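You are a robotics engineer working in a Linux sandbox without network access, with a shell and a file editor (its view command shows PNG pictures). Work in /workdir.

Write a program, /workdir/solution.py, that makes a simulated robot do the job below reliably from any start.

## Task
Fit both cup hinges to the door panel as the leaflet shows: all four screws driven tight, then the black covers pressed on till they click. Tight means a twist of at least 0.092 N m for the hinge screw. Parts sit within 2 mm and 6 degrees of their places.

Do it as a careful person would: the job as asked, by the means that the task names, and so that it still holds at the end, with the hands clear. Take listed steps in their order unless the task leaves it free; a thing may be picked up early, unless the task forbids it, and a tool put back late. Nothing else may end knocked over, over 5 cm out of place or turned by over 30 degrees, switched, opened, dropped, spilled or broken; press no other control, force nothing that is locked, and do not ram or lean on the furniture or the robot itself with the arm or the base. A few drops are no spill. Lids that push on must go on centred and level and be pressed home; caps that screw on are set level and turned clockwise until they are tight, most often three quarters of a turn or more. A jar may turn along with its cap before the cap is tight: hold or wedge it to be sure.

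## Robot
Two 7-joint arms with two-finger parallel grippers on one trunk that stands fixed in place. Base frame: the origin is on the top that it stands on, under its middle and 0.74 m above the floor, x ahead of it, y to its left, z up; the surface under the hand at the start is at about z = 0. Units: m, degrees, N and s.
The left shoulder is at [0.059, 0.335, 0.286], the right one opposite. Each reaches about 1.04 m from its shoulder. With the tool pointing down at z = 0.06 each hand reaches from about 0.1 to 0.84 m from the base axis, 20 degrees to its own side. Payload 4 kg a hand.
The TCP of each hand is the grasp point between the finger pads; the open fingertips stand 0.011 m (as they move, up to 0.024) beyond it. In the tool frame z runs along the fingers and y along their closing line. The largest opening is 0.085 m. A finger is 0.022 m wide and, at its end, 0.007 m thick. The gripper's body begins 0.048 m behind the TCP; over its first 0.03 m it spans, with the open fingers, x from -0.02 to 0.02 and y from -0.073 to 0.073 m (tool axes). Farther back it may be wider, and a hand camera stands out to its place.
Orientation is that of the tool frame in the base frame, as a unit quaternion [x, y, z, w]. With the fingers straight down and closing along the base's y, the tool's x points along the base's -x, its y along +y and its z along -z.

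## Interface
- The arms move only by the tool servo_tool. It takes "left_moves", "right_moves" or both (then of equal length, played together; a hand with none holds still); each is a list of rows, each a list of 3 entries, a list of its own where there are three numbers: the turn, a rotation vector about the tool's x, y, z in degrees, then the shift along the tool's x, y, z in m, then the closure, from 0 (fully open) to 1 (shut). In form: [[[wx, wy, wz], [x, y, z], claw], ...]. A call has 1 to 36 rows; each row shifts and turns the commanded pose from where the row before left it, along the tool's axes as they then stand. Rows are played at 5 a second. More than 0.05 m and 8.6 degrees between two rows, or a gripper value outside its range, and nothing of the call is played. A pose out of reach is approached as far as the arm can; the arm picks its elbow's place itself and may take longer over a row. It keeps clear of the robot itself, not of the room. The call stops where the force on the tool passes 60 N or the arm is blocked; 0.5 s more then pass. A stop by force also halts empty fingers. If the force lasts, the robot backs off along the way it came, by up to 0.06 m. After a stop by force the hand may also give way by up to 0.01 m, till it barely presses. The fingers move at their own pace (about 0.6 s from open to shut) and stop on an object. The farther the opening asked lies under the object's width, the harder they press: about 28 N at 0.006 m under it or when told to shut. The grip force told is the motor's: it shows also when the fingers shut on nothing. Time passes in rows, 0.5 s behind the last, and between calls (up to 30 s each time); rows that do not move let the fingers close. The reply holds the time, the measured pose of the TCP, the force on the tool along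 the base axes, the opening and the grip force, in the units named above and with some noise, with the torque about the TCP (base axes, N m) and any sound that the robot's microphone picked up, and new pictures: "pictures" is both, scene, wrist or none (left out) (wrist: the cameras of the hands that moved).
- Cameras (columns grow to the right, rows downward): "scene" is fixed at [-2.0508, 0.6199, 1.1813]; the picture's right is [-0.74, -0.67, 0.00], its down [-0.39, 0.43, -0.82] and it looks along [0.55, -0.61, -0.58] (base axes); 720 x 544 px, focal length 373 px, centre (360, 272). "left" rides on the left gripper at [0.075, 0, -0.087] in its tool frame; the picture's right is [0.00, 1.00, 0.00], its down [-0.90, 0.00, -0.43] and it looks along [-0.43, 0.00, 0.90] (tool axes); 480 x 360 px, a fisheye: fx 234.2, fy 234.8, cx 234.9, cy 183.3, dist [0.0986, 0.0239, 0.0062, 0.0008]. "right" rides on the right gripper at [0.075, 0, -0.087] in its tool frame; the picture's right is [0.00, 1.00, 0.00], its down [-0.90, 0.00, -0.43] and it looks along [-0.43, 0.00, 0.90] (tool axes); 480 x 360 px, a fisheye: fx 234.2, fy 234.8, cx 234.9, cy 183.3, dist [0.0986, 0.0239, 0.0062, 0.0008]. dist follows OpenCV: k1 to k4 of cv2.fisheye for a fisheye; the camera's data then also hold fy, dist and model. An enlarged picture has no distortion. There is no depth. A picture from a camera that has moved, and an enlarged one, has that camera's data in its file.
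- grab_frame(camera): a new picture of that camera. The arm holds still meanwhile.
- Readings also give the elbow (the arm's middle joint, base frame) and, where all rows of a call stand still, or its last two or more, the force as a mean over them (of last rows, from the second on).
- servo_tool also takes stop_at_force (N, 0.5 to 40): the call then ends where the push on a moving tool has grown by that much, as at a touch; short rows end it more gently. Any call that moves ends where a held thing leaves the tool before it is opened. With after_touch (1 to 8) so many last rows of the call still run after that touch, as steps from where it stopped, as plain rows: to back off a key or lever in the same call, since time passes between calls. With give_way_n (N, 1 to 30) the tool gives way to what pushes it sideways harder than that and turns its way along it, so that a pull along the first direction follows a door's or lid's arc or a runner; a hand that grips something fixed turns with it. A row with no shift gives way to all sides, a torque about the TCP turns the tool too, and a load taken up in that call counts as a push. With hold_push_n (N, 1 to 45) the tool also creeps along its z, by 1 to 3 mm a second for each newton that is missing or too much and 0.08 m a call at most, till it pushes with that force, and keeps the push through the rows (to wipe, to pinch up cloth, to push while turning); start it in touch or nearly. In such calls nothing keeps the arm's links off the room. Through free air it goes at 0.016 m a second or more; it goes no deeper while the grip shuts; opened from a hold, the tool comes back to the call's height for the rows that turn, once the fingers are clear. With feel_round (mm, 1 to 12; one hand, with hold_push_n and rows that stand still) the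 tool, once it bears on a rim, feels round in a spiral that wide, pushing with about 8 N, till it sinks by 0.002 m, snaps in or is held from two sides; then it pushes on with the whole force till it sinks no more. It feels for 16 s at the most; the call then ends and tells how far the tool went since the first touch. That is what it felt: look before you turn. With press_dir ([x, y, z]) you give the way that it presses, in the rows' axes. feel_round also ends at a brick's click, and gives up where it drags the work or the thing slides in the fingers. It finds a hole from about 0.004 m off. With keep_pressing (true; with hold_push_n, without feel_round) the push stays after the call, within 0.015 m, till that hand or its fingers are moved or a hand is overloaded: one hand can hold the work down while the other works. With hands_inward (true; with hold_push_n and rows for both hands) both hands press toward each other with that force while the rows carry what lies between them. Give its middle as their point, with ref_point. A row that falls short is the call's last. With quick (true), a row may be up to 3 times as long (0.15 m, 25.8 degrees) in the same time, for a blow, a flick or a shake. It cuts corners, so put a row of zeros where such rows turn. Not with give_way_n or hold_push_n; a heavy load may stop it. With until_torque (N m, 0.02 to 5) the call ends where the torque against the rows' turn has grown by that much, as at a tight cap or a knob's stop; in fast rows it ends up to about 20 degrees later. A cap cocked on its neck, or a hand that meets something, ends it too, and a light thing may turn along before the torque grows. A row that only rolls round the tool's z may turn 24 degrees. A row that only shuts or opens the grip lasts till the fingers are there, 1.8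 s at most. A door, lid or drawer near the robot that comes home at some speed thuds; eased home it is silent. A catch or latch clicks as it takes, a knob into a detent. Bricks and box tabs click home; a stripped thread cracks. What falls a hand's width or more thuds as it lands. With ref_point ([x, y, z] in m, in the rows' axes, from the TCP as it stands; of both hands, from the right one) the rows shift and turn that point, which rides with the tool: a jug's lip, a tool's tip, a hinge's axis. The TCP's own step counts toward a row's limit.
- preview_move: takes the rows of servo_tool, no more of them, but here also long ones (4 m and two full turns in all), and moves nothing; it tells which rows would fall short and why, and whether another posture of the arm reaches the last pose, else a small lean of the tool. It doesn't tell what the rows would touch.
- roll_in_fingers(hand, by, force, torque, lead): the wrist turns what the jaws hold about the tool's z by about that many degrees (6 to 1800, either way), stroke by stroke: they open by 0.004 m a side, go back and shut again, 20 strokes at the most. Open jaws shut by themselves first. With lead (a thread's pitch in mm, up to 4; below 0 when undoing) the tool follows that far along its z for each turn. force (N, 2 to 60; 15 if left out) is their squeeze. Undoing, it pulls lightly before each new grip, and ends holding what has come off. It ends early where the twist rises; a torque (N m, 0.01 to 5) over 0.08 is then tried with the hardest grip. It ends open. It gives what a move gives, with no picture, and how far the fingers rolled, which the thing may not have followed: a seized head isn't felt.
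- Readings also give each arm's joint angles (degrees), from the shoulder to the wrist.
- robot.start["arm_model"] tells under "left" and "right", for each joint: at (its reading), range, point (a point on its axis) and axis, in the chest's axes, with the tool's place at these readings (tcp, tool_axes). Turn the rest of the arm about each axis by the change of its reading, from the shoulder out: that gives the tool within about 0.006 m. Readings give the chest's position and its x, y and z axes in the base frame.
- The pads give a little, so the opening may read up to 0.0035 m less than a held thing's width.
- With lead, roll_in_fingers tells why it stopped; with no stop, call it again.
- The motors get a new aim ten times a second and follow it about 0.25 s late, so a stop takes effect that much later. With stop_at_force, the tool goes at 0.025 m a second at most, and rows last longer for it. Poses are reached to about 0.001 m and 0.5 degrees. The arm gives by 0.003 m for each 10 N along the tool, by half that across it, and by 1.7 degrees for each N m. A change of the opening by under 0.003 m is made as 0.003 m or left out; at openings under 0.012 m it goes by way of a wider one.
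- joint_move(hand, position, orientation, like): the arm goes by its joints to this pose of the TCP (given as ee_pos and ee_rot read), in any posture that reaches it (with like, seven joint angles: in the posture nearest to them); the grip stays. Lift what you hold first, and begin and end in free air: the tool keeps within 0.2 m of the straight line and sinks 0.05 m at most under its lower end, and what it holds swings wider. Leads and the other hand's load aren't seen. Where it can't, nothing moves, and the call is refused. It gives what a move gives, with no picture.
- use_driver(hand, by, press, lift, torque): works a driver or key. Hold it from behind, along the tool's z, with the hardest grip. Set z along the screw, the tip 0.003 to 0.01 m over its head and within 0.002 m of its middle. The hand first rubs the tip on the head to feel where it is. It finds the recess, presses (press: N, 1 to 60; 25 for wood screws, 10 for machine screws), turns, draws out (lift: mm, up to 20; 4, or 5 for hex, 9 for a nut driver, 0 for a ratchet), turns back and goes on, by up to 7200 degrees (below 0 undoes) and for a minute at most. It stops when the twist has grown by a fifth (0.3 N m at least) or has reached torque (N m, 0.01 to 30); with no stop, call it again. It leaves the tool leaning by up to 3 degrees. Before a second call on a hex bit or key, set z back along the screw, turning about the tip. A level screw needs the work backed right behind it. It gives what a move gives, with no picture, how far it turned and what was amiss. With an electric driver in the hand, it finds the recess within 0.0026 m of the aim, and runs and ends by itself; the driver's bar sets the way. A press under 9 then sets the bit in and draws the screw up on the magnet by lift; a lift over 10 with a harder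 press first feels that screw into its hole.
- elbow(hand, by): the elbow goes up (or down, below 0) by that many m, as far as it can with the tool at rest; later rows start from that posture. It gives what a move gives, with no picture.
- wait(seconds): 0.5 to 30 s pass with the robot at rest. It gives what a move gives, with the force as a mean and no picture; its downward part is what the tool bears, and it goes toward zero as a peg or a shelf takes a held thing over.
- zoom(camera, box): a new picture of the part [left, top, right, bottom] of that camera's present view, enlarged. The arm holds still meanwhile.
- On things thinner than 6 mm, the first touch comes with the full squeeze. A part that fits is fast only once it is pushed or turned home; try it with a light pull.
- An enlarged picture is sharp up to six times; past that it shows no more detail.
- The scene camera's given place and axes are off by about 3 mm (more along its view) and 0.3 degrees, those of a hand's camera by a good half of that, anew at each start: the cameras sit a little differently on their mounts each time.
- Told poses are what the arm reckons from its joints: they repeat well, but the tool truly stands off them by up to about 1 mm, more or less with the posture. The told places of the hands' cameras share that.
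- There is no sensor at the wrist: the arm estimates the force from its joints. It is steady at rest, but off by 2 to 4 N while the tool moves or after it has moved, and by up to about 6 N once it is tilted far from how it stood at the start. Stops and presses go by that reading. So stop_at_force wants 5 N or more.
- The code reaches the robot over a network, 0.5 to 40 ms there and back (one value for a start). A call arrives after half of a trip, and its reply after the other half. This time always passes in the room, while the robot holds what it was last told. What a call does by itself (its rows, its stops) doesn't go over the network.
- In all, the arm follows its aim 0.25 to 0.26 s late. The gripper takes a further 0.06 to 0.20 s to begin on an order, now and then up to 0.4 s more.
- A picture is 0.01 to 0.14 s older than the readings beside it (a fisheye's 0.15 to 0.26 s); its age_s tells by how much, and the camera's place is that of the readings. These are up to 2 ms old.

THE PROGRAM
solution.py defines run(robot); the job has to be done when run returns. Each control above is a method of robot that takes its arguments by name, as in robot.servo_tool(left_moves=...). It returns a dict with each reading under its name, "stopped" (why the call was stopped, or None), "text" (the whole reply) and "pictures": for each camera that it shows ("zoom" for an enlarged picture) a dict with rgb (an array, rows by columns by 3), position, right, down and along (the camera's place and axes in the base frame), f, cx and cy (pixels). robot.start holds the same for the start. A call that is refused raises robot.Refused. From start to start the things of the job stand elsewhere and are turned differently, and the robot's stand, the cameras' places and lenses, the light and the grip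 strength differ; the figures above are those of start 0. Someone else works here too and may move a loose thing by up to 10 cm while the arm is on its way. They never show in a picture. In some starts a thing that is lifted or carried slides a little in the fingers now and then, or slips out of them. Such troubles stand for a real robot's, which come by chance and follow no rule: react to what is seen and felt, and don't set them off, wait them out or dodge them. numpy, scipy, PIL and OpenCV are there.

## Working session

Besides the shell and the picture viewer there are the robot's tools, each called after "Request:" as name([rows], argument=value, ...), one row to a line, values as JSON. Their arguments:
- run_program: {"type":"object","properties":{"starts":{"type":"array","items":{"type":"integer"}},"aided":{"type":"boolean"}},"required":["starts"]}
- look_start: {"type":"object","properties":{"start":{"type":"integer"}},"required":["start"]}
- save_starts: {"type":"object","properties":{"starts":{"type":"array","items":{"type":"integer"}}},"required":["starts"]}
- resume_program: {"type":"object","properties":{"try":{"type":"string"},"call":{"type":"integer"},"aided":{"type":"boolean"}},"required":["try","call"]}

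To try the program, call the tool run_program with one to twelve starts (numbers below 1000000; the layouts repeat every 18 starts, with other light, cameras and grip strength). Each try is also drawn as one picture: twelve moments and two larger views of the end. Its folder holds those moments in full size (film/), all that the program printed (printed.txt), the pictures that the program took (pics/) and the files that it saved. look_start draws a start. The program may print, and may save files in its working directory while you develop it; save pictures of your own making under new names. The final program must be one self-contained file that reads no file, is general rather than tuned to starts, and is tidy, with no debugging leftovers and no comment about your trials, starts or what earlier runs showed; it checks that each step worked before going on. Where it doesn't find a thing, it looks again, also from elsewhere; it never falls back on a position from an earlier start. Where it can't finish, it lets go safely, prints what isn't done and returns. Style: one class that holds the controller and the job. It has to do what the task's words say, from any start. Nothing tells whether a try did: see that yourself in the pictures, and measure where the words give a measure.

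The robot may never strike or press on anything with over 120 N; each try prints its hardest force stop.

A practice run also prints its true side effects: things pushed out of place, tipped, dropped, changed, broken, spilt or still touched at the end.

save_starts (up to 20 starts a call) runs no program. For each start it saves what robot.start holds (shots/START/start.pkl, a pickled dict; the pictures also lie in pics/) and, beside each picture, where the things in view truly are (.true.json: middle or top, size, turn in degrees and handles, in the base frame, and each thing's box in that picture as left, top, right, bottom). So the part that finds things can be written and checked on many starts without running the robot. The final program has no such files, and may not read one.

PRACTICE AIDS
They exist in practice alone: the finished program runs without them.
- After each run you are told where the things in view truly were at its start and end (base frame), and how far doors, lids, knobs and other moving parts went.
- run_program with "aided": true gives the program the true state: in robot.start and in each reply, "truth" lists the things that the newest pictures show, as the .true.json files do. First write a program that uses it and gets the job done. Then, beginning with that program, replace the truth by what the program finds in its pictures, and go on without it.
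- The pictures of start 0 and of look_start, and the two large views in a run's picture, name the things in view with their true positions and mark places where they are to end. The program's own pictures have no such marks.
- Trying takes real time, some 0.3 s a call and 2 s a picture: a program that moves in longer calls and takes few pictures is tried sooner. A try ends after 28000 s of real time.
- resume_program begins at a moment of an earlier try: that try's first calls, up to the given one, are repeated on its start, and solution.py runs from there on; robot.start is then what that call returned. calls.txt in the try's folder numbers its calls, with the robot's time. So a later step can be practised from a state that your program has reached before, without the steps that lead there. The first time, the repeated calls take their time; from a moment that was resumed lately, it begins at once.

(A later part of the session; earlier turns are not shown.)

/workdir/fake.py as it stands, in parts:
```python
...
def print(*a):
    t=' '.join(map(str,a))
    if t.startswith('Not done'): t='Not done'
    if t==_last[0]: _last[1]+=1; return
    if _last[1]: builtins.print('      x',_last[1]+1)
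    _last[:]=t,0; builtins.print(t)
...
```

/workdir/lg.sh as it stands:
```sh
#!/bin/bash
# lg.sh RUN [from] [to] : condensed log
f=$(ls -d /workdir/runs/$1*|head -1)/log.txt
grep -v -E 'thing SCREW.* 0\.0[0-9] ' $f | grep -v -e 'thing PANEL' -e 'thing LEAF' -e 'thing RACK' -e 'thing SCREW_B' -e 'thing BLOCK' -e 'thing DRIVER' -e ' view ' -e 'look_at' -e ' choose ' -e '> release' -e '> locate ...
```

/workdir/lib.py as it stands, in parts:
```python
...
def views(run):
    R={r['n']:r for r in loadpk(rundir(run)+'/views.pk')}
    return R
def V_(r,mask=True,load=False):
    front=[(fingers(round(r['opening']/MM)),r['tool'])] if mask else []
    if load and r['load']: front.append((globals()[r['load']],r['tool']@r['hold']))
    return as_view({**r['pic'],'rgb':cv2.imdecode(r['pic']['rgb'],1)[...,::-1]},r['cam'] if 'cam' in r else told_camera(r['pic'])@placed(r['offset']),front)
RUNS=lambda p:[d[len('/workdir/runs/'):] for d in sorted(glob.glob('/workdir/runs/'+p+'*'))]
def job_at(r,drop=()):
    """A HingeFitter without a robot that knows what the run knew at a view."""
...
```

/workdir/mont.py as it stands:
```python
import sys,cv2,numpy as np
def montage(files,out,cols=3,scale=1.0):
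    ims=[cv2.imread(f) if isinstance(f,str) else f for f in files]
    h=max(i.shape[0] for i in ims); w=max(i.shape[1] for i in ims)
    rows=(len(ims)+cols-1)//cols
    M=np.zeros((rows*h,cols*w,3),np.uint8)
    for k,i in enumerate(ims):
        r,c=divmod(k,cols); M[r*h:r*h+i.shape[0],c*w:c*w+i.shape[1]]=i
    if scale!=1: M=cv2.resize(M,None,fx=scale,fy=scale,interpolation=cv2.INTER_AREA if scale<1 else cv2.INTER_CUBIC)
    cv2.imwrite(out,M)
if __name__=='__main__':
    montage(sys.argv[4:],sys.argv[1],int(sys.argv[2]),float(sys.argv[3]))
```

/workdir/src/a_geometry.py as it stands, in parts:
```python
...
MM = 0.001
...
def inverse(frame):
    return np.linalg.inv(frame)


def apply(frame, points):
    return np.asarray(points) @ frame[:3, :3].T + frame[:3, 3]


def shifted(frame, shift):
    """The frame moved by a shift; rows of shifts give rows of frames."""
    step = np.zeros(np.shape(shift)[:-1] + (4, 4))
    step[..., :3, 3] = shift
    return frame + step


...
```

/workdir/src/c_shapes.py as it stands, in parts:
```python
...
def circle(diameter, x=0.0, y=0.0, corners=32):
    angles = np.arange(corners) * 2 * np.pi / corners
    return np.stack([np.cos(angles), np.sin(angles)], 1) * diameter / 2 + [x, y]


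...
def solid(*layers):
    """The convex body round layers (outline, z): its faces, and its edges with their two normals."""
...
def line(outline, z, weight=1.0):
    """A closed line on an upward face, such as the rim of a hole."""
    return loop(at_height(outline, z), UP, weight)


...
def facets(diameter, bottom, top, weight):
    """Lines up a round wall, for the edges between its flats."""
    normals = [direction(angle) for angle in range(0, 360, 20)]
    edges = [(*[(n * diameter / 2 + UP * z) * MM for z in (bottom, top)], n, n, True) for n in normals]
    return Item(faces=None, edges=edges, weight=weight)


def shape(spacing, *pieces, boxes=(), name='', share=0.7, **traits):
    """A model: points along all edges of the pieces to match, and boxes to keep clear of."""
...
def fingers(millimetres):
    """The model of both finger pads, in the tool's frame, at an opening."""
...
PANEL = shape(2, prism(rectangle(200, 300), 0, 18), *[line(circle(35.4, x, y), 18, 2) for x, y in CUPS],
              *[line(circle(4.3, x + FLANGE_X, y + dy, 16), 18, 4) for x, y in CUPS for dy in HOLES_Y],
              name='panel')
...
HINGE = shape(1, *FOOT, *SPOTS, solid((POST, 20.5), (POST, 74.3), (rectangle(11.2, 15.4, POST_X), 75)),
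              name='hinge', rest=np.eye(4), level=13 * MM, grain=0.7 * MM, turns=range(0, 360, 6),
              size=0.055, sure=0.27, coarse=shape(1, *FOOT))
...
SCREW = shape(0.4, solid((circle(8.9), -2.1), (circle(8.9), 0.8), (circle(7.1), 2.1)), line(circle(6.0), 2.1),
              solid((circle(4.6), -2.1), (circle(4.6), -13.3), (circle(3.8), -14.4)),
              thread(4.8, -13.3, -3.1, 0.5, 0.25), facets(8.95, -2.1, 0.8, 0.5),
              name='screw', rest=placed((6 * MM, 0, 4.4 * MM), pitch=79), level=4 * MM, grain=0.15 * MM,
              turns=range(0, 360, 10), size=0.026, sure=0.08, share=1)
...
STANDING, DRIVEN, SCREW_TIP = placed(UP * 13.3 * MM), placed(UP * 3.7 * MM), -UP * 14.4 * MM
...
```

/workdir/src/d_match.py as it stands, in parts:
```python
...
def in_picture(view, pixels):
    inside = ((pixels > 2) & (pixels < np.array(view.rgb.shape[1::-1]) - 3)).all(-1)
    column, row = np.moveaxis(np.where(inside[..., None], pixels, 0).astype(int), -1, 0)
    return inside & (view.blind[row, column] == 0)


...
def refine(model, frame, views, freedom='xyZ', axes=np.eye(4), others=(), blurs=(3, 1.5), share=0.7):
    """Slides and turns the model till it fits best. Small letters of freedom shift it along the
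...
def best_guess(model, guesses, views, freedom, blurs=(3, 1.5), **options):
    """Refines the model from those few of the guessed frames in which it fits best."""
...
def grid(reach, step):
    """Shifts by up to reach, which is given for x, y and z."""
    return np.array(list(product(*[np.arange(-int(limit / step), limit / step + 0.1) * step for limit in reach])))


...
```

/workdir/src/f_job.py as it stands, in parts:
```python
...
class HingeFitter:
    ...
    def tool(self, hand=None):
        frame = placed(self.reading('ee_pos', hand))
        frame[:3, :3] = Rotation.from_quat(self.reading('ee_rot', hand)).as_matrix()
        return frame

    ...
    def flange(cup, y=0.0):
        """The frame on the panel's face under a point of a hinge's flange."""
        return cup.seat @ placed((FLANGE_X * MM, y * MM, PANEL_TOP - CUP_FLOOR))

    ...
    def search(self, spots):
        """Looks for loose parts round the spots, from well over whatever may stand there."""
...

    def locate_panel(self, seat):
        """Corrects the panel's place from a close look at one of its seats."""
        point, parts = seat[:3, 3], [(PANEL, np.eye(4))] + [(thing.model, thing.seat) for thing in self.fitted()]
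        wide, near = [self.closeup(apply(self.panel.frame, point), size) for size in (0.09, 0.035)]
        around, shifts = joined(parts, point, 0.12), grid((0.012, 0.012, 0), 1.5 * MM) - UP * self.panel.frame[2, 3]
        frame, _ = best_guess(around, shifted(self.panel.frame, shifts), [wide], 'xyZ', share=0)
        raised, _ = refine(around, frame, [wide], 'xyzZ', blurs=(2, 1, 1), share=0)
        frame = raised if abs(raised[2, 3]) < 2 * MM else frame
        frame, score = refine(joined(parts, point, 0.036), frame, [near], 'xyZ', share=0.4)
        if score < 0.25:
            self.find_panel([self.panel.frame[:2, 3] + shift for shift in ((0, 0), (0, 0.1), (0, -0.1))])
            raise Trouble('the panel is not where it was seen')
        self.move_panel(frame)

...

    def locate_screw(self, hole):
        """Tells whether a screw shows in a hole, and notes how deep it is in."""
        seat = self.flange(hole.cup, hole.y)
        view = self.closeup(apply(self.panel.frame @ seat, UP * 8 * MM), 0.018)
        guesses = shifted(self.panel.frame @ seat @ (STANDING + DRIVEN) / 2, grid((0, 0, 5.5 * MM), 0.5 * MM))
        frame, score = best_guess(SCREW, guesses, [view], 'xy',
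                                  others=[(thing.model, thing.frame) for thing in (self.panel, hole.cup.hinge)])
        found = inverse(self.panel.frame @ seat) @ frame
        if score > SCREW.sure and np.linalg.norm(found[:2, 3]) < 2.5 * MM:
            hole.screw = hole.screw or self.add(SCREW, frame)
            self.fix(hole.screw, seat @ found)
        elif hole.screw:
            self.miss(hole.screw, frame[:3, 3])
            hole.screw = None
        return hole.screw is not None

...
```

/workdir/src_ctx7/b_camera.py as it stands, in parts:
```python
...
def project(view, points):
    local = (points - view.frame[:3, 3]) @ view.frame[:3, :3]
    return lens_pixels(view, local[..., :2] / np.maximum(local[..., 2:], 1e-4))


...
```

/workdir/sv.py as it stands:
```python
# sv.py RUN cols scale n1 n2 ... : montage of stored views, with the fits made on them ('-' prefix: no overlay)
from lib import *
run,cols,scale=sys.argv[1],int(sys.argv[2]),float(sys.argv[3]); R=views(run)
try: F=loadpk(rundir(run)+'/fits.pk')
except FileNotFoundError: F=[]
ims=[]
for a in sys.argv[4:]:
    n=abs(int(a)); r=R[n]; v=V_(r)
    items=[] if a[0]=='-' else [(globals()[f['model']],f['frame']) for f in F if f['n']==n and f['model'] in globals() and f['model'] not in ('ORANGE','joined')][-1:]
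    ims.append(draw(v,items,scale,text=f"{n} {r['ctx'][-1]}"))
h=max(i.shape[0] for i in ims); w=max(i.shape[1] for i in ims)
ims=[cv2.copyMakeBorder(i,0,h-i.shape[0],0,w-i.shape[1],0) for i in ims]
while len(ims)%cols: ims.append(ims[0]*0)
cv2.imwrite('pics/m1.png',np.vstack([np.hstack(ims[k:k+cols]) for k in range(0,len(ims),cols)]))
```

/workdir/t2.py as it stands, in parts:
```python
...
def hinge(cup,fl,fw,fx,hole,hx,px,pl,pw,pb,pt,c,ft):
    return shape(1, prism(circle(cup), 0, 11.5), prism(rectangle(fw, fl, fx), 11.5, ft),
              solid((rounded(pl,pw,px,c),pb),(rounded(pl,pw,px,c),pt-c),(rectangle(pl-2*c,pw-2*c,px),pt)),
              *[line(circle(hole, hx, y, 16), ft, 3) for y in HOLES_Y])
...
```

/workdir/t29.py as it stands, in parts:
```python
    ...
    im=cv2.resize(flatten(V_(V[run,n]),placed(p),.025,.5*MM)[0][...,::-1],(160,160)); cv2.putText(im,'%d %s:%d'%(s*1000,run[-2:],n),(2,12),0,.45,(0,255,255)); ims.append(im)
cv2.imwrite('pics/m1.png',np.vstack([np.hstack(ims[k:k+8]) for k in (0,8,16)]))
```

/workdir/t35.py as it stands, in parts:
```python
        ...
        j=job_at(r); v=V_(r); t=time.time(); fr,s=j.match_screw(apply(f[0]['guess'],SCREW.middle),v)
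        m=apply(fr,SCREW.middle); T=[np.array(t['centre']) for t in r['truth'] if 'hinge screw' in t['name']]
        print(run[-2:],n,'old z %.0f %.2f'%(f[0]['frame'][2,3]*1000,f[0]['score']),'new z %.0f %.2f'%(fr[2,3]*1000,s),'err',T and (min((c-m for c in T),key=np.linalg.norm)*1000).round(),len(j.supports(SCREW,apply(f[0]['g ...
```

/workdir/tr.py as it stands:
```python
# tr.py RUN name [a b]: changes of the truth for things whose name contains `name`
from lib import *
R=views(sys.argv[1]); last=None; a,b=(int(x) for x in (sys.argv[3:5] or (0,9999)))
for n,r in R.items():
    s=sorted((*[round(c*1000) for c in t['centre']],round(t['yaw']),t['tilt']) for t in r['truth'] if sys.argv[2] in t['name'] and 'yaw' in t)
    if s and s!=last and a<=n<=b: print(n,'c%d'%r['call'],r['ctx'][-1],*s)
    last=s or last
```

```bash
cd /workdir && cat > t20.py <<'E'
from lib import *
HEADM=shape(0.4, solid((circle(8.9), -2.1), (circle(8.9), 0.8), (circle(7.1), 2.1)), facets(8.95,-2.1,.8,.5))
EMPTY=shape(0.4, line(circle(5.7),1.6), line(circle(4.3),0))
out=[];ims=[]
for run in ['033_start73','033_start76','033_start77','033_start85','033_start74']:
    R=views(run)
    for n,r in R.items():
        if r['ctx'][-1] not in('locate_screw','locate_panel') or r['pic']['f']<600: continue
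        j=job_at(r); v=None
        for k,h in enumerate(j.holes):
            if not h.cup.hinge: continue
            seat=j.panel.frame@j.flange(h.cup,h.y); v=v or V_(r,load=True)
            px=project(v,apply(seat,[[0,0,0],[0,0,.004],[.005,0,0],[-.005,0,0],[0,.005,0],[0,-.005,0]]))
            if not in_picture(v,px).all() or r['pic']['f']<1100: continue
            T=[t for t in r['truth'] if t['name'].startswith('hinge screw') or t['name'].startswith('screw ') and 'block' not in t['name']]
            z=[t['centre'][2] for t in T if np.linalg.norm(np.array(t['centre'][:2])-seat[:2,3])<.006]
            kind='empty' if not z else 'driven' if z[0]<.018 else 'stand' if z[0]<.028 else 'held'
            if kind=='held' or (kind=='stand' and len([o for o in out if o[0]=='stand'])>14): continue
            oth=[(PANEL,j.panel.frame),(HINGE,h.cup.hinge.frame)]
            f,s=best_guess(SCREW,shifted(seat@(STANDING+DRIVEN)/2,grid((0,0,5.5*MM),.5*MM)),[v],'xy',others=oth)
            e=best_guess(EMPTY,shifted(seat,grid((1.5*MM,1.5*MM,0),.5*MM)),[v],'xy')[1]
            hd=refine(HEADM,f,[v],'xy',others=oth)[1]
            out.append((kind,run[-2:],n,k,round(r['pic']['f']),round((inverse(seat)@f)[2,3]*1000,1),round(s,2),round(hd,2),round(e,2)))
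            c=px[1].astype(int); w=int(r['pic']['f']*.05); pad=cv2.copyMakeBorder(v.rgb[...,::-1],w,w,w,w,0)
            im=cv2.resize(pad[c[1]:c[1]+2*w,c[0]:c[0]+2*w],(130,130)); cv2.putText(im,f'{kind[0]} {s:.2f} {hd:.2f} {e:.2f}',(2,12),0,.4,(0,255,255)); ims.append((kind,im))
for o in sorted(out): print(*o)
ims=[i for k,i in sorted(ims,key=lambda p:p[0])][:60]
while len(ims)%10: ims.append(ims[0]*0)
cv2.imwrite('pics/m1.png',np.vstack([np.hstack(ims[k:k+10]) for k in range(0,len(ims),10)]))
E
python3 - <<'E'
from lib import *
R=views('033_start73'); print({t['name'] for t in R[94]['truth']}, R[94]['pic']['f'], R[93]['pic']['f'], R[92]['pic']['f'])
E
time python3 t20.py | awk '{a[$1]++; if(a[$1]<=22) print}'
```

```text
{'electric cross screwdriver', 'plywood drawer bottom', 'tool block', 'oak drawer front', 'door hinges leaflet', 'hinge cover', 'hinge screw', 'left drawer side', 'cup hinge', 'screw block', 'laminated door panel', 'electric cross screwdriver shaft'} 1790.6 1790.6 821.6
driven 74 124 2 1791 6.0 0.61 0.69 0.24
driven 74 133 0 1367 5.0 0.14 0.18 0.41
driven 74 133 1 1367 4.0 0.49 0.52 0.41
driven 74 143 2 1372 4.0 0.49 0.51 0.4
driven 74 143 3 1372 3.0 0.44 0.45 0.39
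driven 76 91 0 1791 5.0 0.56 0.6 0.24
driven 76 115 0 1384 3.5 0.48 0.47 0.37
driven 76 115 1 1384 4.0 0.49 0.5 0.39
driven 76 119 2 1372 5.0 0.5 0.53 0.41
driven 76 119 3 1372 3.0 0.45 0.45 0.37
driven 77 97 0 1791 3.0 0.36 0.32 0.22
driven 77 98 0 1791 3.0 0.38 0.3 0.34
driven 77 122 0 1369 5.0 0.44 0.45 0.4
driven 77 122 1 1369 5.0 0.47 0.49 0.43
driven 77 127 2 1370 6.0 0.43 0.47 0.24
driven 77 127 3 1370 5.5 0.43 0.34 0.2
driven 85 119 0 1277 10.0 0.41 0.5 0.13
driven 85 119 1 1277 10.5 0.32 0.4 0.14
driven 85 124 2 1369 5.5 0.5 0.53 0.16
driven 85 124 3 1369 6.0 0.51 0.55 0.17
empty 73 59 1 1194 9.0 0.09 0.11 0.51
empty 73 60 1 1791 8.0 0.08 0.08 0.55
empty 73 86 1 1791 3.0 0.21 0.15 0.56
empty 73 87 1 1791 3.0 0.21 0.15 0.57
empty 73 93 1 1791 3.0 0.21 0.14 0.51
empty 73 94 1 1791 3.0 0.2 0.14 0.51
empty 73 100 1 1791 3.0 0.18 0.16 0.59
empty 73 101 1 1791 3.0 0.18 0.15 0.59
empty 73 107 1 1791 3.0 0.19 0.15 0.62
empty 73 108 1 1791 3.0 0.18 0.14 0.6
empty 73 114 1 1791 3.0 0.18 0.14 0.59
empty 73 115 1 1791 3.0 0.18 0.14 0.6
empty 73 125 1 1791 3.0 0.18 0.14 0.59
empty 73 126 1 1791 3.5 0.18 0.15 0.62
empty 73 132 1 1791 3.0 0.18 0.14 0.61
empty 73 133 1 1791 3.0 0.18 0.15 0.61
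empty 73 139 1 1791 6.0 0.13 0.1 0.61
empty 73 140 1 1791 3.0 0.15 0.11 0.58
empty 73 146 1 1791 3.0 0.17 0.14 0.6
empty 73 147 1 1791 3.0 0.18 0.14 0.61
empty 73 156 1 1791 3.0 0.17 0.17 0.63
empty 73 157 1 1791 3.0 0.16 0.12 0.6
stand 73 47 0 1791 13.0 0.28 0.35 0.16
stand 73 68 2 1791 14.0 0.23 0.33 0.13
stand 73 81 3 1791 14.0 0.3 0.42 0.07
stand 73 86 0 1791 8.5 0.5 0.51 0.28
stand 73 87 0 1791 14.0 0.56 0.61 0.27
stand 76 45 0 1791 14.0 0.25 0.37 0.1
stand 76 61 1 1791 14.0 0.29 0.44 0.14
stand 76 71 2 1791 14.0 0.25 0.36 0.1
stand 76 79 3 1791 13.5 0.27 0.34 0.12
stand 76 84 0 1791 14.0 0.52 0.56 0.24
stand 76 84 1 1791 14.0 0.4 0.27 0.09
stand 76 85 0 1791 14.0 0.52 0.55 0.23
stand 76 85 1 1791 14.0 0.4 0.29 0.09
stand 76 91 1 1791 8.5 0.45 0.47 0.25
stand 76 92 1 1791 11.0 0.47 0.49 0.23
real	0m19.409s
user	0m18.106s
sys	0m1.029s
```

View /workdir/pics/m1.png

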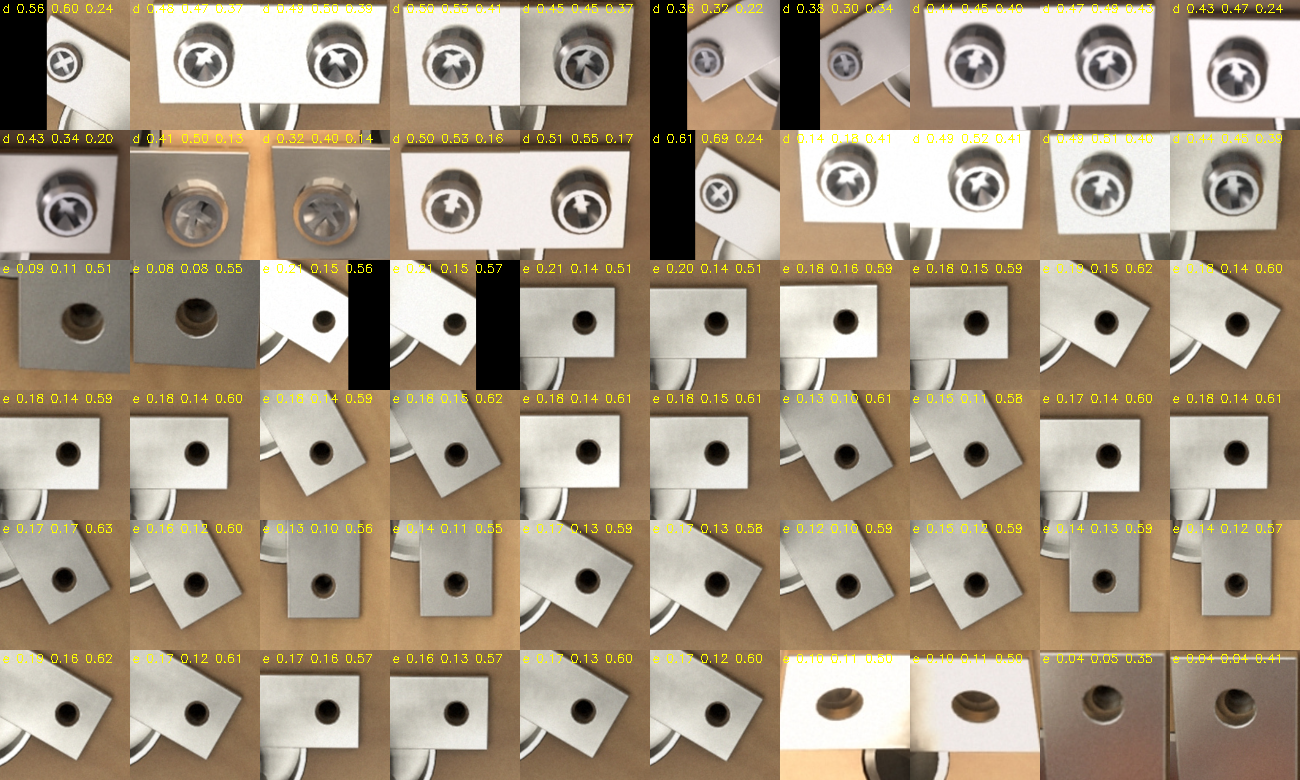

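```bash
cd /workdir && W=165 ./lg.sh 033_start78 95 260 | head -70; python3 tr.py 033_start78 "cup hinge" 0 70
```

```text
 100.9 c65 feel False (519.5 -207.0 53.6|-120 0) F [0.9, -0.6, 0.5] load None
 106.3 c68 hold True (-0.4 10.0 52.3|-90.0 0.0 -180.0) off (0.0 0.4 -0.3|0.0 0.0 0.0) open 0.0137 grip 42.8
 111.7 c70 at r (494.6 -11.3 119.0|94 -0) J [44, 41, 13, 83, -11, 57, -113]
 111.7 c71 fit v29 best_guess HINGE (484.9 -10.7 64.0|4.5 -0.1 0.3) 0.52 from 
 111.7 c71 hold True (-1.1 9.7 55.0|-90.0 0.0 -179.9) off (0.3 1.1 -3.0|-0.0 -0.0 0.1) open 0.0137 grip 42.7
 111.7 c73 fit v31 best_guess joined (355.9 69.9 0.0|4.0 0.0 0.0) 0.53 from 
 111.7 c73 fit v31 refine joined (354.6 69.9 -2.3|4.3 0.0 0.0) 0.62
 111.7 c73 fit v31 refine joined (355.9 69.8 0.0|3.9 0.0 0.0) 0.40
 117.7 c75 feel False (447.9 -10.1 76.4|94 0) F [-0.2, 0.0, -0.1] load (438.2 -9.8 21.4|4.0 -0.1 -0.0)
 118.8 c76 hover True (449.2 -10.1 76.3|94 0) F [0.1, 0.0, -0.4] load (439.5 -9.8 21.3|4.0 -0.1 -0.0)
 120.8 c77 * servo_tool stop: row 7 (right hand): (449.3 -9.5 69.6|94 0) F [-0.2, 0.1, 0.0]
 121.9 c78 feel True (449.6 -9.5 69.9|94 0) F [-0.1, 0.3, 0.0] load (439.8 -9.2 14.9|4.0 0.0 -0.1)
 124.2 c79 !! TROUBLE in insert : the hinge did not go in
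 124.2 c79 > fit_hinge r the right hinge
 127.0 c82 at r (404.4 -13.2 121.8|94 0) J [52, 34, 14, 98, -10, 50, -119]
 127.0 c83 fit v32 best_guess HINGE (394.5 -12.9 67.0|3.9 0.1 -0.0) 0.54 from 
 127.0 c83 hold True (-1.0 9.8 54.8|-90.0 0.0 -179.9) off (0.2 1.0 -2.8|0.0 -0.0 0.1) open 0.0137 grip 43.3
 127.0 c85 fit v34 best_guess joined (354.4 69.3 0.0|4.2 0.0 0.0) 0.53 from 
 127.0 c85 fit v34 refine joined (354.9 69.7 -2.2|4.2 0.0 0.0) 0.59
 127.0 c85 fit v34 refine joined (354.2 69.0 0.0|4.3 0.0 0.0) 0.39
 131.1 c87 * servo_tool stop: row 4 (right hand): the held thing left the tool; the commanded pose is now the (448.1 -10.6 108.7|94 0) F [-0.7, -1.2, 0.8]
 132.2 c88 !! TROUBLE in feel : the hinge slipped out of the fingers
 132.2 c88 > fit_hinge r the right hinge
 132.2 c88 >>> search r
 135.7 c89 feel False (448.3 -10.2 158.3|94 0) F [0.4, -2.0, -0.2] load None
 141.9 c91 at r (447.9 -135.7 293.2|-90 20) J [-4, 16, -22, 96, -15, 65, 79]
 143.6 c97 >>>> find_parts r
 143.6 c97 thing HINGE (427.5 -215.1 -0.0|73.3 0.0 0.0) 0.41 
 143.6 c97 thing COVER (130.7 -156.2 0.0|-62.4 0.0 0.0) 0.51 
 143.6 c97 thing COVER (339.8 -204.1 0.0|-40.4 0.0 0.0) 0.42 
 143.6 c97 thing SCREW (120.5 -9.4 4.4|0.0 79.0 0.0) 0.32 
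 143.6 c97 thing SCREW (116.5 120.6 4.4|0.0 79.0 0.0) 0.19 
 143.6 c97 thing SCREW (114.5 132.6 4.4|0.0 79.0 0.0) 0.15 
 143.6 c97 thing SCREW (255.5 -140.9 4.4|0.0 79.0 0.0) 0.29 
 143.6 c97 thing SCREW (270.0 -145.4 4.4|0.0 79.0 0.0) 0.14 
 143.6 c97 thing SCREW (372.5 -125.4 4.4|0.0 79.0 0.0) 0.29 
 143.6 c97 thing HINGE1 (464.4 117.5 35.7|4.2 89.0 180.0) 0.25 
 143.6 c97 thing SCREW (438.3 -43.0 22.4|0.0 79.0 0.0) 0.22 ? 
 143.6 c97 thing SCREW (452.2 -28.7 22.4|0.0 79.0 0.0) 0.14 ? 
 143.6 c97 thing SCREW (486.6 -30.0 4.4|0.0 79.0 0.0) 0.19 
 143.6 c97 thing SCREW (487.6 -17.5 4.4|0.0 79.0 0.0) 0.12 ? 
 143.6 c97 thing SCREW (510.6 -10.5 4.4|0.0 79.0 0.0) 0.1 ? 
 143.6 c97 thing SCREW (473.1 17.0 4.4|0.0 79.0 0.0) 0.1 ? 
 143.6 c97 thing SCREW (435.0 137.9 22.4|0.0 79.0 0.0) 0.16 ? 
 165.7 c101 at r (430.3 -205.9 116.6|73 0) J [30, 26, 16, 113, -10, 42, -115]
 165.7 c102 fit v40 match_askew HINGE (428.8 -210.3 -0.0|73.2 0.0 0.0) 0.42
 172.3 c104 feel False (432.0 -200.4 53.6|73 -0) F [0.3, -0.5, 0.4] load None
 178.8 c108 hold True (10.4 0.0 51.6|180.0 0.0 180.0) off (-0.4 0.0 0.4|0.0 0.0 0.0) open 0.0173 grip 42.5
 191.0 c113 at r (443.3 50.7 118.7|4 -0) J [17, 53, -54, 81, 45, 68, 107]
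 191.0 c114 fit v41 best_guess HINGE (433.9 50.3 65.4|4.5 -0.6 0.4) 0.55 from 
 191.0 c114 hold True (9.6 -0.1 53.2|180.0 0.4 -180.0) off (0.4 -0.1 -1.2|0.0 -0.4 0.0) open 0.0167 grip 43.2
 191.0 c116 fit v43 best_guess joined (360.2 67.2 0.0|3.8 0.0 0.0) 0.50 from 
 191.0 c116 fit v43 refine joined (360.8 65.2 -3.0|4.2 0.0 0.0) 0.61
 191.0 c116 fit v43 refine joined (360.4 67.0 0.0|3.8 0.0 0.0) 0.32
 197.6 c118 feel False (454.1 -11.9 74.1|4 1) F [-0.6, -1.5, 0.3] load (443.8 -12.9 21.0|3.6 0.4 -0.3)
 198.7 c119 hover True (453.4 -11.9 74.2|4 0) F [-0.7, -1.1, -0.6] load (443.6 -12.4 21.0|3.6 -0.2 0.2)
 200.7 c120 * servo_tool stop: row 7 (right hand): (453.7 -12.8 67.5|4 0) F [0.7, -1.7, -0.2]
 201.8 c121 feel True (453.6 -12.7 67.6|4 0) F [0.9, -2.2, -0.7] load (443.8 -13.5 14.4|3.6 -0.2 -0.1)
 204.1 c122 !! TROUBLE in insert : the hinge did not go in
 204.1 c122 > fit_hinge r the right hinge
 206.9 c125 at r (449.3 47.4 119.4|4 0) J [17, 54, -54, 80, 44, 69, 108]
 206.9 c126 fit v44 best_guess HINGE (439.5 46.3 66.4|4.1 -0.3 -0.3) 0.56 from 
 206.9 c126 hold True (9.6 -0.1 53.0|-180.0 0.5 -180.0) off (0.4 -0.1 -1.0|-0.0 -0.5 0.0) open 0.0167 grip 43.0
 206.9 c128 fit v46 best_guess joined (360.1 67.1 0.0|3.8 0.0 0.0) 0.53 from 
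 206.9 c128 fit v46 refine joined (360.5 65.3 -2.8|4.3 0.0 0.0) 0.63
 206.9 c128 fit v46 refine joined (359.4 66.3 0.0|4.3 0.0 0.0) 0.35
 213.4 c130 feel False (451.5 -11.4 73.7|4 1) F [0.8, -0.7, -0.4] load (441.4 -12.4 20.8|4.1 0.0 -0.2)
 214.6 c131 hover True (452.9 -12.2 73.3|5 0) F [0.1, -0.6, -0.6] load (442.9 -12.9 20.3|4.6 -0.1 0.2)
 217.5 c132 feel False (453.5 -12.9 57.7|5 0) F [0.8, -2.5, 3.9] load (443.5 -13.8 4.7|4.6 -0.1 0.0)
 222.5 c135 fit v47 refine HINGE (442.4 -13.7 6.5|4.5 3.0 0.0) 0.37
1 c7 calibrate (427, -214, 38, -16, 0) (530, -207, 38, 61, 0)
29 c71 locate_load (427, -214, 38, -16, 0) (485, -16, 105, -85, 0)
30 c72 locate_panel (427, -214, 38, -16, 0) (485, -17, 105, -85, 0)
32 c83 locate_load (394, -18, 107, -86, 0) (427, -214, 38, -16, 0)
33 c84 locate_panel (394, -18, 108, -86, 0) (427, -214, 38, -16, 0)
35 c93 search (427, -214, 38, -16, 0) (492, -4, 27, -74, 107)
41 c114 locate_load (428, 50, 105, -85, 0) (492, -4, 27, -74, 107)
44 c126 locate_load (434, 46, 106, -86, 0) (497, -7, 26, -67, 105)
47 c135 fit_hinge (438, -14, 44, -85, 1) (499, -6, 26, -64, 104)
```

```bash
cd /workdir && cat > st2.py <<'E'
# per run/hand: calibration, and z of panel fits by stage
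import sys,glob,re,collections
num=r'(-?[\d.]+)'
for pre in sys.argv[1:]:
  for d in sorted(glob.glob('/workdir/runs/'+pre+'*')):
    L=open(d+'/log.txt').read().split('\n'); ctx='';hand=''; Z=collections.defaultdict(list); k=0
    for i,l in enumerate(L):
        m=re.search(r' > (\w+) (\w)',l)
        if m and m.group(1) in('fit_hinge','stand_screw','drive_screw','fit_cover'): ctx=m.group(1)
        m=re.search(r' at (\w) ',l)
        if m: hand=m.group(1)
        if 'best_guess joined' in l and ctx:
            m=re.search(r'refine joined \(%s %s %s'%(num,num,num),L[i+1])
            if m: Z[hand+':'+ctx.split('_')[1][0]+ctx[0]].append(m.group(3))
    print(d[-2:],' | '.join(k+' '+' '.join(v[:6]) for k,v in sorted(Z.items())))
E
python3 st2.py 032 033; grep -h -A3 "calibrate" runs/033_start78/log.txt | cut -c1-200 | head -12
```

```text
72 l:cf -0.2 -0.2 | l:hf 1.3 0.9 | l:sd -1.4 -1.9 -0.2 -2.1 | r:cf 0.2 | r:ss 0.2 0.3 0.4 0.2 0.3 -0.1
73 l:hf 0.6 0.6 | l:sd -1.0 -0.7 0.3 0.4 0.4 0.3 | l:ss -1.5 -1.6 -0.4 -0.2 0.1 | r:ss -0.6 0.2 -1.5 -0.9 -0.7
74 l:cf 0.1 | l:sd -0.4 -0.8 -0.7 -0.1 | l:ss -1.3 -1.3 | r:cf 0.7 | r:hf 0.8 1.2 | r:ss 0.5 0.0 0.1 0.2 -0.2 1.1
75 l:cf 0.3 | l:hf 0.1 | l:sd -0.1 -0.1 -0.4 0.6 | r:cf -0.1 | r:hf -0.0 -0.7 | r:ss -0.6 -1.0 -1.3 -1.5 -2.6 -0.3
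76 l:cf 0.8 0.5 | l:hf 1.1 1.0 | l:sd -1.1 -0.8 -0.9 -0.1 | r:ss -0.0 -0.3 -0.3 0.2 0.4 -0.2
77 l:cf -0.4 -0.2 | l:hf 0.1 -0.1 | l:sd -1.4 -1.5 -1.5 -0.6 | l:ss -0.2 0.2 -0.6 -0.1 -0.2 -0.2
78 r:hf -2.3 -2.2 -3.0 -2.8
79 l:hf 0.6 0.1 | l:sd -0.3 -0.5 -0.6 -0.3 | l:ss -0.8 -1.5 | r:cf 0.5 0.8 | r:ss 0.3 0.6 0.4 0.5 -1.1 0.8
80 l:cf 0.3 -0.0 | l:hf -0.1 | l:sd -1.6 -0.7 -1.0 -0.2 | r:hf 0.3 | r:ss 0.3 0.0 0.1 0.4 0.3 -0.0
82 l:cf -0.1 -0.5 | l:hf -0.0 | l:sd -1.3 -0.6 -1.7 -1.2 | l:ss -0.7 -0.7 | r:hf -0.3 | r:ss -0.3 -0.6 -0.6 -0.7 -0.6 -0.6
84 l:cf -0.7 -0.4 | l:sd -1.6 -1.0 -1.1 -1.3 | l:ss -0.1 -0.8 -1.0 -0.7 0.0 | r:hf 0.4 1.6 1.1 0.5 | r:ss 0.1 -0.0 0.5 0.4 0.0 0.3
85 l:cf 0.3 | l:sd -1.6 -1.3 -2.1 -1.1 | r:cf 0.3 | r:hf 1.4 0.3 | r:ss 0.2 0.4 0.7 0.7 0.6 0.4
87 l:cf 0.0 | l:hf 0.3 0.1 | l:sd -0.2 -0.3 -0.7 0.1 | l:ss 0.6 0.1 | r:cf 1.8 | r:ss 0.7 0.7 1.2 0.5 0.9 0.8
  12.2 c6    > calibrate r
  12.2 c8       fit v2 best_guess joined (262.2 -627.3 349.0|-54.9 0.0 180.0) 0.16 from 
  12.2 c8       mount (74.6 0.2 -87.7|90.1 0.0 -25.5)
  12.2 c8    > park l
--
  20.3 c10   > calibrate l
  20.3 c12      fit v4 best_guess joined (267.0 631.1 349.2|54.7 0.1 -179.9) 0.31 from 
  20.3 c12      mount (74.5 1.2 -86.3|90.0 -0.0 -25.6)
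  20.3 c12   > survey l
```

```bash
cd /workdir && python3 sv.py 033_start78 4 0.7 -1 -2 -3 -4 -29 -30 -35 -47; grep -h -A1 "> calibrate" runs/03[23]*/log.txt | grep fit | awk '{print $(NF-3),$(NF-2),$(NF-1),$NF}' | head -0; grep -h -A1 "> calibrate" runs/03[23]*/log.txt | grep -o ") 0\.[0-9]* from" | tr '\n' ' '
```

```text
) 0.31 from ) 0.29 from ) 0.30 from ) 0.31 from ) 0.31 from ) 0.28 from ) 0.27 from ) 0.25 from ) 0.33 from ) 0.28 from ) 0.31 from ) 0.33 from ) 0.16 from ) 0.31 from ) 0.35 from ) 0.33 from ) 0.31 from ) 0.34 from ) 0.34 from ) 0.27 from ) 0.34 from ) 0.28 from ) 0.32 from ) 0.32 from ) 0.36 from ) 0.28 from 
```

View /workdir/pics/m1.png

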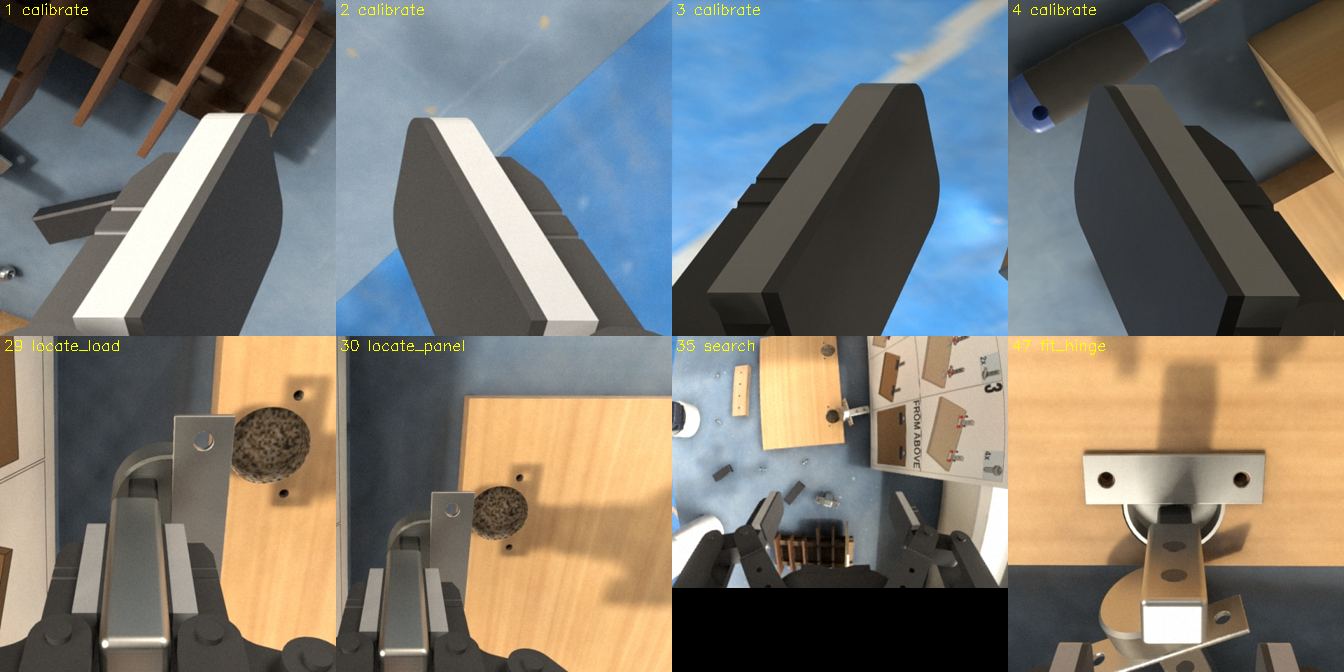

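```bash
cd /workdir && cat > t21.py <<'E'
from lib import *
for run in RUNS('03'):
    R=views(run)
    for a in (1,3):
        r=R[a]; V=[V_(R[k],mask=False) for k in (a,a+1)]; tool=r['tool']; model=fingers(round(r['opening']/MM,1))
        if run[-2:]=='78' and a==1:
            t=time.time(); shifts=(grid((8,8,8),1)*[1,.6,1.4]*MM)@tool[:3,:3].T
        else:
            t=time.time(); shifts=(grid((4,5,5),1)*[1,.6,1.4]*MM)@tool[:3,:3].T
        f,s=best_guess(model,shifted(tool,shifts),V,'xyz',(5,2,1),axes=tool)
        off=-(inverse(tool)@f)[:3,3]; cam=(inverse(tool)@r['cam'])[:3,:3]
        print(run[-2:],a,'%.2f'%s,'tool axes',(off*1000).round(1),'camera axes',(off@cam*1000).round(1),'%.1fs'%(time.time()-t))
E
python3 t21.py
```

```text
Traceback (most recent call last):
  File "/workdir/t21.py", line 3, in <module>
    R=views(run)
  File "/workdir/lib.py", line 28, in views
    R={r['n']:r for r in loadpk(rundir(run)+'/views.pk')}
                         ~~~~~~^^^^^^^^^^^^^^^^^^^^^^^^^
  File "/workdir/lib.py", line 22, in loadpk
    with open(path,'rb') as f:
         ~~~~^^^^^^^^^^^
FileNotFoundError: [Errno 2] No such file or directory: '/workdir/runs/030_start59/views.pk'
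```

```bash
cd /workdir && sed -i "s/for run in RUNS('03'):/for run in RUNS('032')+RUNS('033')+RUNS('027'):/" t21.py && python3 t21.py
```

```text
72 1 0.31 tool axes [ 0.4 -2.7  0.2] camera axes [-2.7 -0.4 -0. ] 1.1s
72 3 0.29 tool axes [ 0.7 -0.4 -2.2] camera axes [-0.4  0.3 -2.3] 0.6s
73 1 0.30 tool axes [-1.7  0.1  3.7] camera axes [ 0.1 -0.1  4.1] 0.6s
73 3 0.31 tool axes [-0.7  1.4 -2.4] camera axes [ 1.4  1.6 -1.8] 0.6s
74 1 0.31 tool axes [-0.3  0.3  0.3] camera axes [0.3 0.1 0.4] 0.5s
74 3 0.27 tool axes [-1.1  0.7  0.4] camera axes [0.7 0.8 0.9] 0.6s
75 1 0.27 tool axes [ 1.4 -1.8  3.8] camera axes [-1.8 -2.9  2.8] 0.6s
75 3 0.25 tool axes [-2.8  1.2  1.3] camera axes [1.2 2.  2.4] 0.5s
76 1 0.33 tool axes [ 0.7 -0.4  1.2] camera axes [-0.4 -1.1  0.8] 0.5s
76 3 0.28 tool axes [-0.2  0.3 -1.2] camera axes [ 0.3  0.7 -1. ] 0.5s
77 1 0.31 tool axes [ 4.3 -0.8 -5.3] camera axes [-0.8 -1.6 -6.6] 0.6s
77 3 0.33 tool axes [1.4 0.8 0.3] camera axes [ 0.8 -1.4 -0.4] 0.6s
78 1 0.29 tool axes [ 5.5  0.2 -2.1] camera axes [ 0.2 -4.  -4.3] 0.9s
78 3 0.30 tool axes [-1.2  0.6  0.7] camera axes [0.6 0.8 1.2] 0.6s
79 1 0.35 tool axes [-1.6 -0.6 -1.6] camera axes [-0.6  2.1 -0.7] 0.5s
79 3 0.32 tool axes [-0.4  1.   0.1] camera axes [1.  0.3 0.3] 0.5s
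80 1 0.31 tool axes [ 1.  -1.  -1.4] camera axes [-1.  -0.3 -1.7] 0.6s
80 3 0.34 tool axes [ 0.4  2.4 -3.5] camera axes [ 2.4  1.2 -3.3] 0.6s
82 1 0.34 tool axes [ 0.9 -1.7 -3.3] camera axes [-1.7  0.6 -3.4] 0.6s
82 3 0.26 tool axes [0.7 1.2 0.1] camera axes [ 1.2 -0.7 -0.3] 0.5s
84 1 0.33 tool axes [ 0.5  1.8 -1.2] camera axes [ 1.8  0.1 -1.3] 0.6s
84 3 0.28 tool axes [ 1.9 -1.4 -1.1] camera axes [-1.4 -1.2 -1.8] 0.6s
85 1 0.32 tool axes [-0.1  0.7 -1.3] camera axes [ 0.7  0.6 -1.1] 0.6s
85 3 0.32 tool axes [-1.6 -0.8  0.4] camera axes [-0.8  1.2  1. ] 0.6s
87 1 0.36 tool axes [ 2.8  0.9 -3.9] camera axes [ 0.9 -0.9 -4.7] 0.6s
87 3 0.28 tool axes [-1.1  0.1  0.5] camera axes [0.1 0.7 0.9] 0.6s
59 1 0.37 tool axes [ 1.1  0.6 -3.2] camera axes [ 0.6  0.4 -3.4] 0.6s
59 3 0.35 tool axes [ 0.5 -2.2  0.3] camera axes [-2.2 -0.6  0.1] 0.6s
61 1 0.32 tool axes [ 1.6 -0.6 -0. ] camera axes [-0.6 -1.4 -0.7] 1.1s
61 3 0.31 tool axes [ 1.2  0.1 -4.6] camera axes [ 0.1  1.  -4.7] 1.1s
62 1 0.30 tool axes [0.9 0.2 4.1] camera axes [ 0.2 -2.6  3.3] 1.1s
62 3 0.32 tool axes [-3.2  1.   1.9] camera axes [1.  2.  3.1] 0.7s
63 1 0.32 tool axes [-0.5 -1.4  0.9] camera axes [-1.4  0.1  1. ] 0.8s
63 3 0.30 tool axes [ 1.4 -0.7  0.8] camera axes [-0.7 -1.7  0.1] 0.8s
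64 1 0.31 tool axes [-0.2 -0.3 -0.3] camera axes [-0.3  0.3 -0.2] 0.8s
64 3 0.30 tool axes [ 1.1  0.9 -0.8] camera axes [ 0.9 -0.7 -1.2] 0.7s
65 1 0.33 tool axes [-0.4  0.1  0.3] camera axes [0.1 0.2 0.5] 0.9s
65 3 0.30 tool axes [-0.5 -0.9 -1.4] camera axes [-0.9  1.  -1. ] 0.5s
66 1 0.31 tool axes [0.6 0.  0.8] camera axes [ 0.  -0.9  0.5] 0.5s
66 3 0.28 tool axes [-0.2 -1.8  0.9] camera axes [-1.8 -0.2  0.9] 0.5s
67 1 0.30 tool axes [-0.3 -0.   2.2] camera axes [-0.  -0.6  2.1] 0.6s
67 3 0.26 tool axes [1.3 0.8 4.5] camera axes [ 0.8 -3.1  3.5] 0.6s
68 1 0.34 tool axes [ 0.8 -0.6  0.2] camera axes [-0.6 -0.8 -0.2] 0.6s
68 3 0.31 tool axes [-0.3 -0.3  1.2] camera axes [-0.3 -0.2  1.2] 0.5s
69 1 0.35 tool axes [-0.3 -0.7 -1.4] camera axes [-0.7  0.9 -1.2] 0.5s
69 3 0.32 tool axes [-0.2 -1.5 -1.7] camera axes [-1.5  0.9 -1.4] 0.5s
70 1 0.36 tool axes [-1.7 -0.9  3.2] camera axes [-0.9  0.2  3.6] 0.5s
70 3 0.32 tool axes [ 0.6 -1.   2.3] camera axes [-1.  -1.5  1.8] 0.6s
71 1 0.27 tool axes [-0.1 -1.   2.7] camera axes [-1.  -1.   2.5] 0.7s
71 3 0.27 tool axes [ 1.8 -0.3 -0.1] camera axes [-0.3 -1.6 -0.8] 0.5s
```

```bash
cd /workdir && W=165 ./lg.sh 033_start78 222 420 | grep -v "thing SCREW" | head -40; python3 sv.py 033_start78 4 0.7 -36 -37 -38 -39 -49 -50 -51 -52
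```

```text
 222.5 c135 fit v47 refine HINGE (442.4 -13.7 6.5|4.5 3.0 0.0) 0.37
 222.5 c135 fit v47 refine HINGE (442.4 -13.7 6.5|4.5 3.0 0.0) 0.37
 222.5 c135 fit v47 refine HINGE (442.4 -13.8 6.5|4.5 3.0 -0.0) 0.37
 222.5 c135 > fit_hinge r the left hinge
 245.2 c141 at r (410.8 113.0 94.6|4 -45) J [87, 46, 21, 107, 67, 30, 51]
 245.2 c142 fit v48 match_askew HINGE1 (429.2 116.9 28.6|175.2 77.1 176.4) 0.25
 245.2 c142 !! FALSE from locate
 245.2 c142 !! FALSE from take
 245.2 c142 >>> search r
 250.2 c143 feel False (411.0 112.8 144.2|4 -45) F [0.9, -2.3, 0.3] load None
 254.6 c145 at r (426.8 52.3 312.8|-90 8) J [47, 26, 8, 72, -10, 77, 52]
 256.4 c151 >>>> find_parts r
 256.4 c151 thing HINGE (442.5 -12.6 6.5|4.5 3.0 0.0) 1.0 fitted
 256.4 c151 thing COVER (130.7 -156.2 0.0|-62.4 0.0 0.0) 0.51 
 256.4 c151 thing COVER (339.8 -204.1 0.0|-40.4 0.0 0.0) 0.42 
 256.4 c151 thing HINGE2 (509.6 -10.0 21.4|120.1 -70.5 180.0) 0.29 
 256.4 c151 !! TROUBLE in fetch : no way to take the hinge was found
 256.4 c151 > fit_hinge r the left hinge
 256.4 c151 !! TROUBLE in fetch : no way to take the hinge was found
 256.4 c151 > fit_hinge r the left hinge
 256.4 c151 !! TROUBLE in fetch : no way to take the hinge was found
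 256.4 c151 > fit_hinge r the left hinge
 256.4 c151 !! TROUBLE in fetch : no way to take the hinge was found
 256.4 c151 > start_afresh r
 293.3 c153 at r (263.2 -628.7 351.7|125 0) J [-6, 9, 59, 92, -8, 83, 11]
 294.8 c155 * joint_move stop: (264.5 -629.8 349.8|125 -0) F [-0.4, -1.1, 0.1]
 294.8 c155 > fit_hinge r the left hinge
 294.8 c155 >>> search r
 303.2 c158 at r (432.2 96.6 313.1|-90 8) J [45, 32, -1, 63, -6, 80, 45]
 307.1 c165 at r (131.9 96.6 313.8|-90 8) J [72, 12, -9, 92, 0, 68, 10]
 311.1 c172 at r (193.8 -161.2 313.6|0 8) J [49, -8, 5, 113, -5, 80, 136]
 317.6 c179 at r (371.0 -161.1 312.4|180 8) J [31, 2, -2, 104, 5, 67, -34]
 317.6 c184 >>>> find_parts r
 317.6 c184 thing HINGE (442.5 -12.6 6.5|4.5 3.0 0.0) 1.0 fitted
 317.6 c184 thing COVER (130.7 -156.2 0.0|-62.4 0.0 0.0) 0.51 
 317.6 c184 thing COVER (339.8 -204.1 0.0|-40.4 0.0 0.0) 0.42 
 317.6 c184 thing HINGE1 (130.3 -130.9 17.7|117.8 89.0 180.0) 0.27 
 353.7 c187 at r (149.6 -168.5 78.8|-62 -25) J [71, 28, -17, 136, 31, 43, 3]
 353.7 c188 fit v74 match_askew HINGE1 (165.0 -128.9 31.6|3.3 82.4 151.0) 0.21
 353.7 c188 !! FALSE from locate
```

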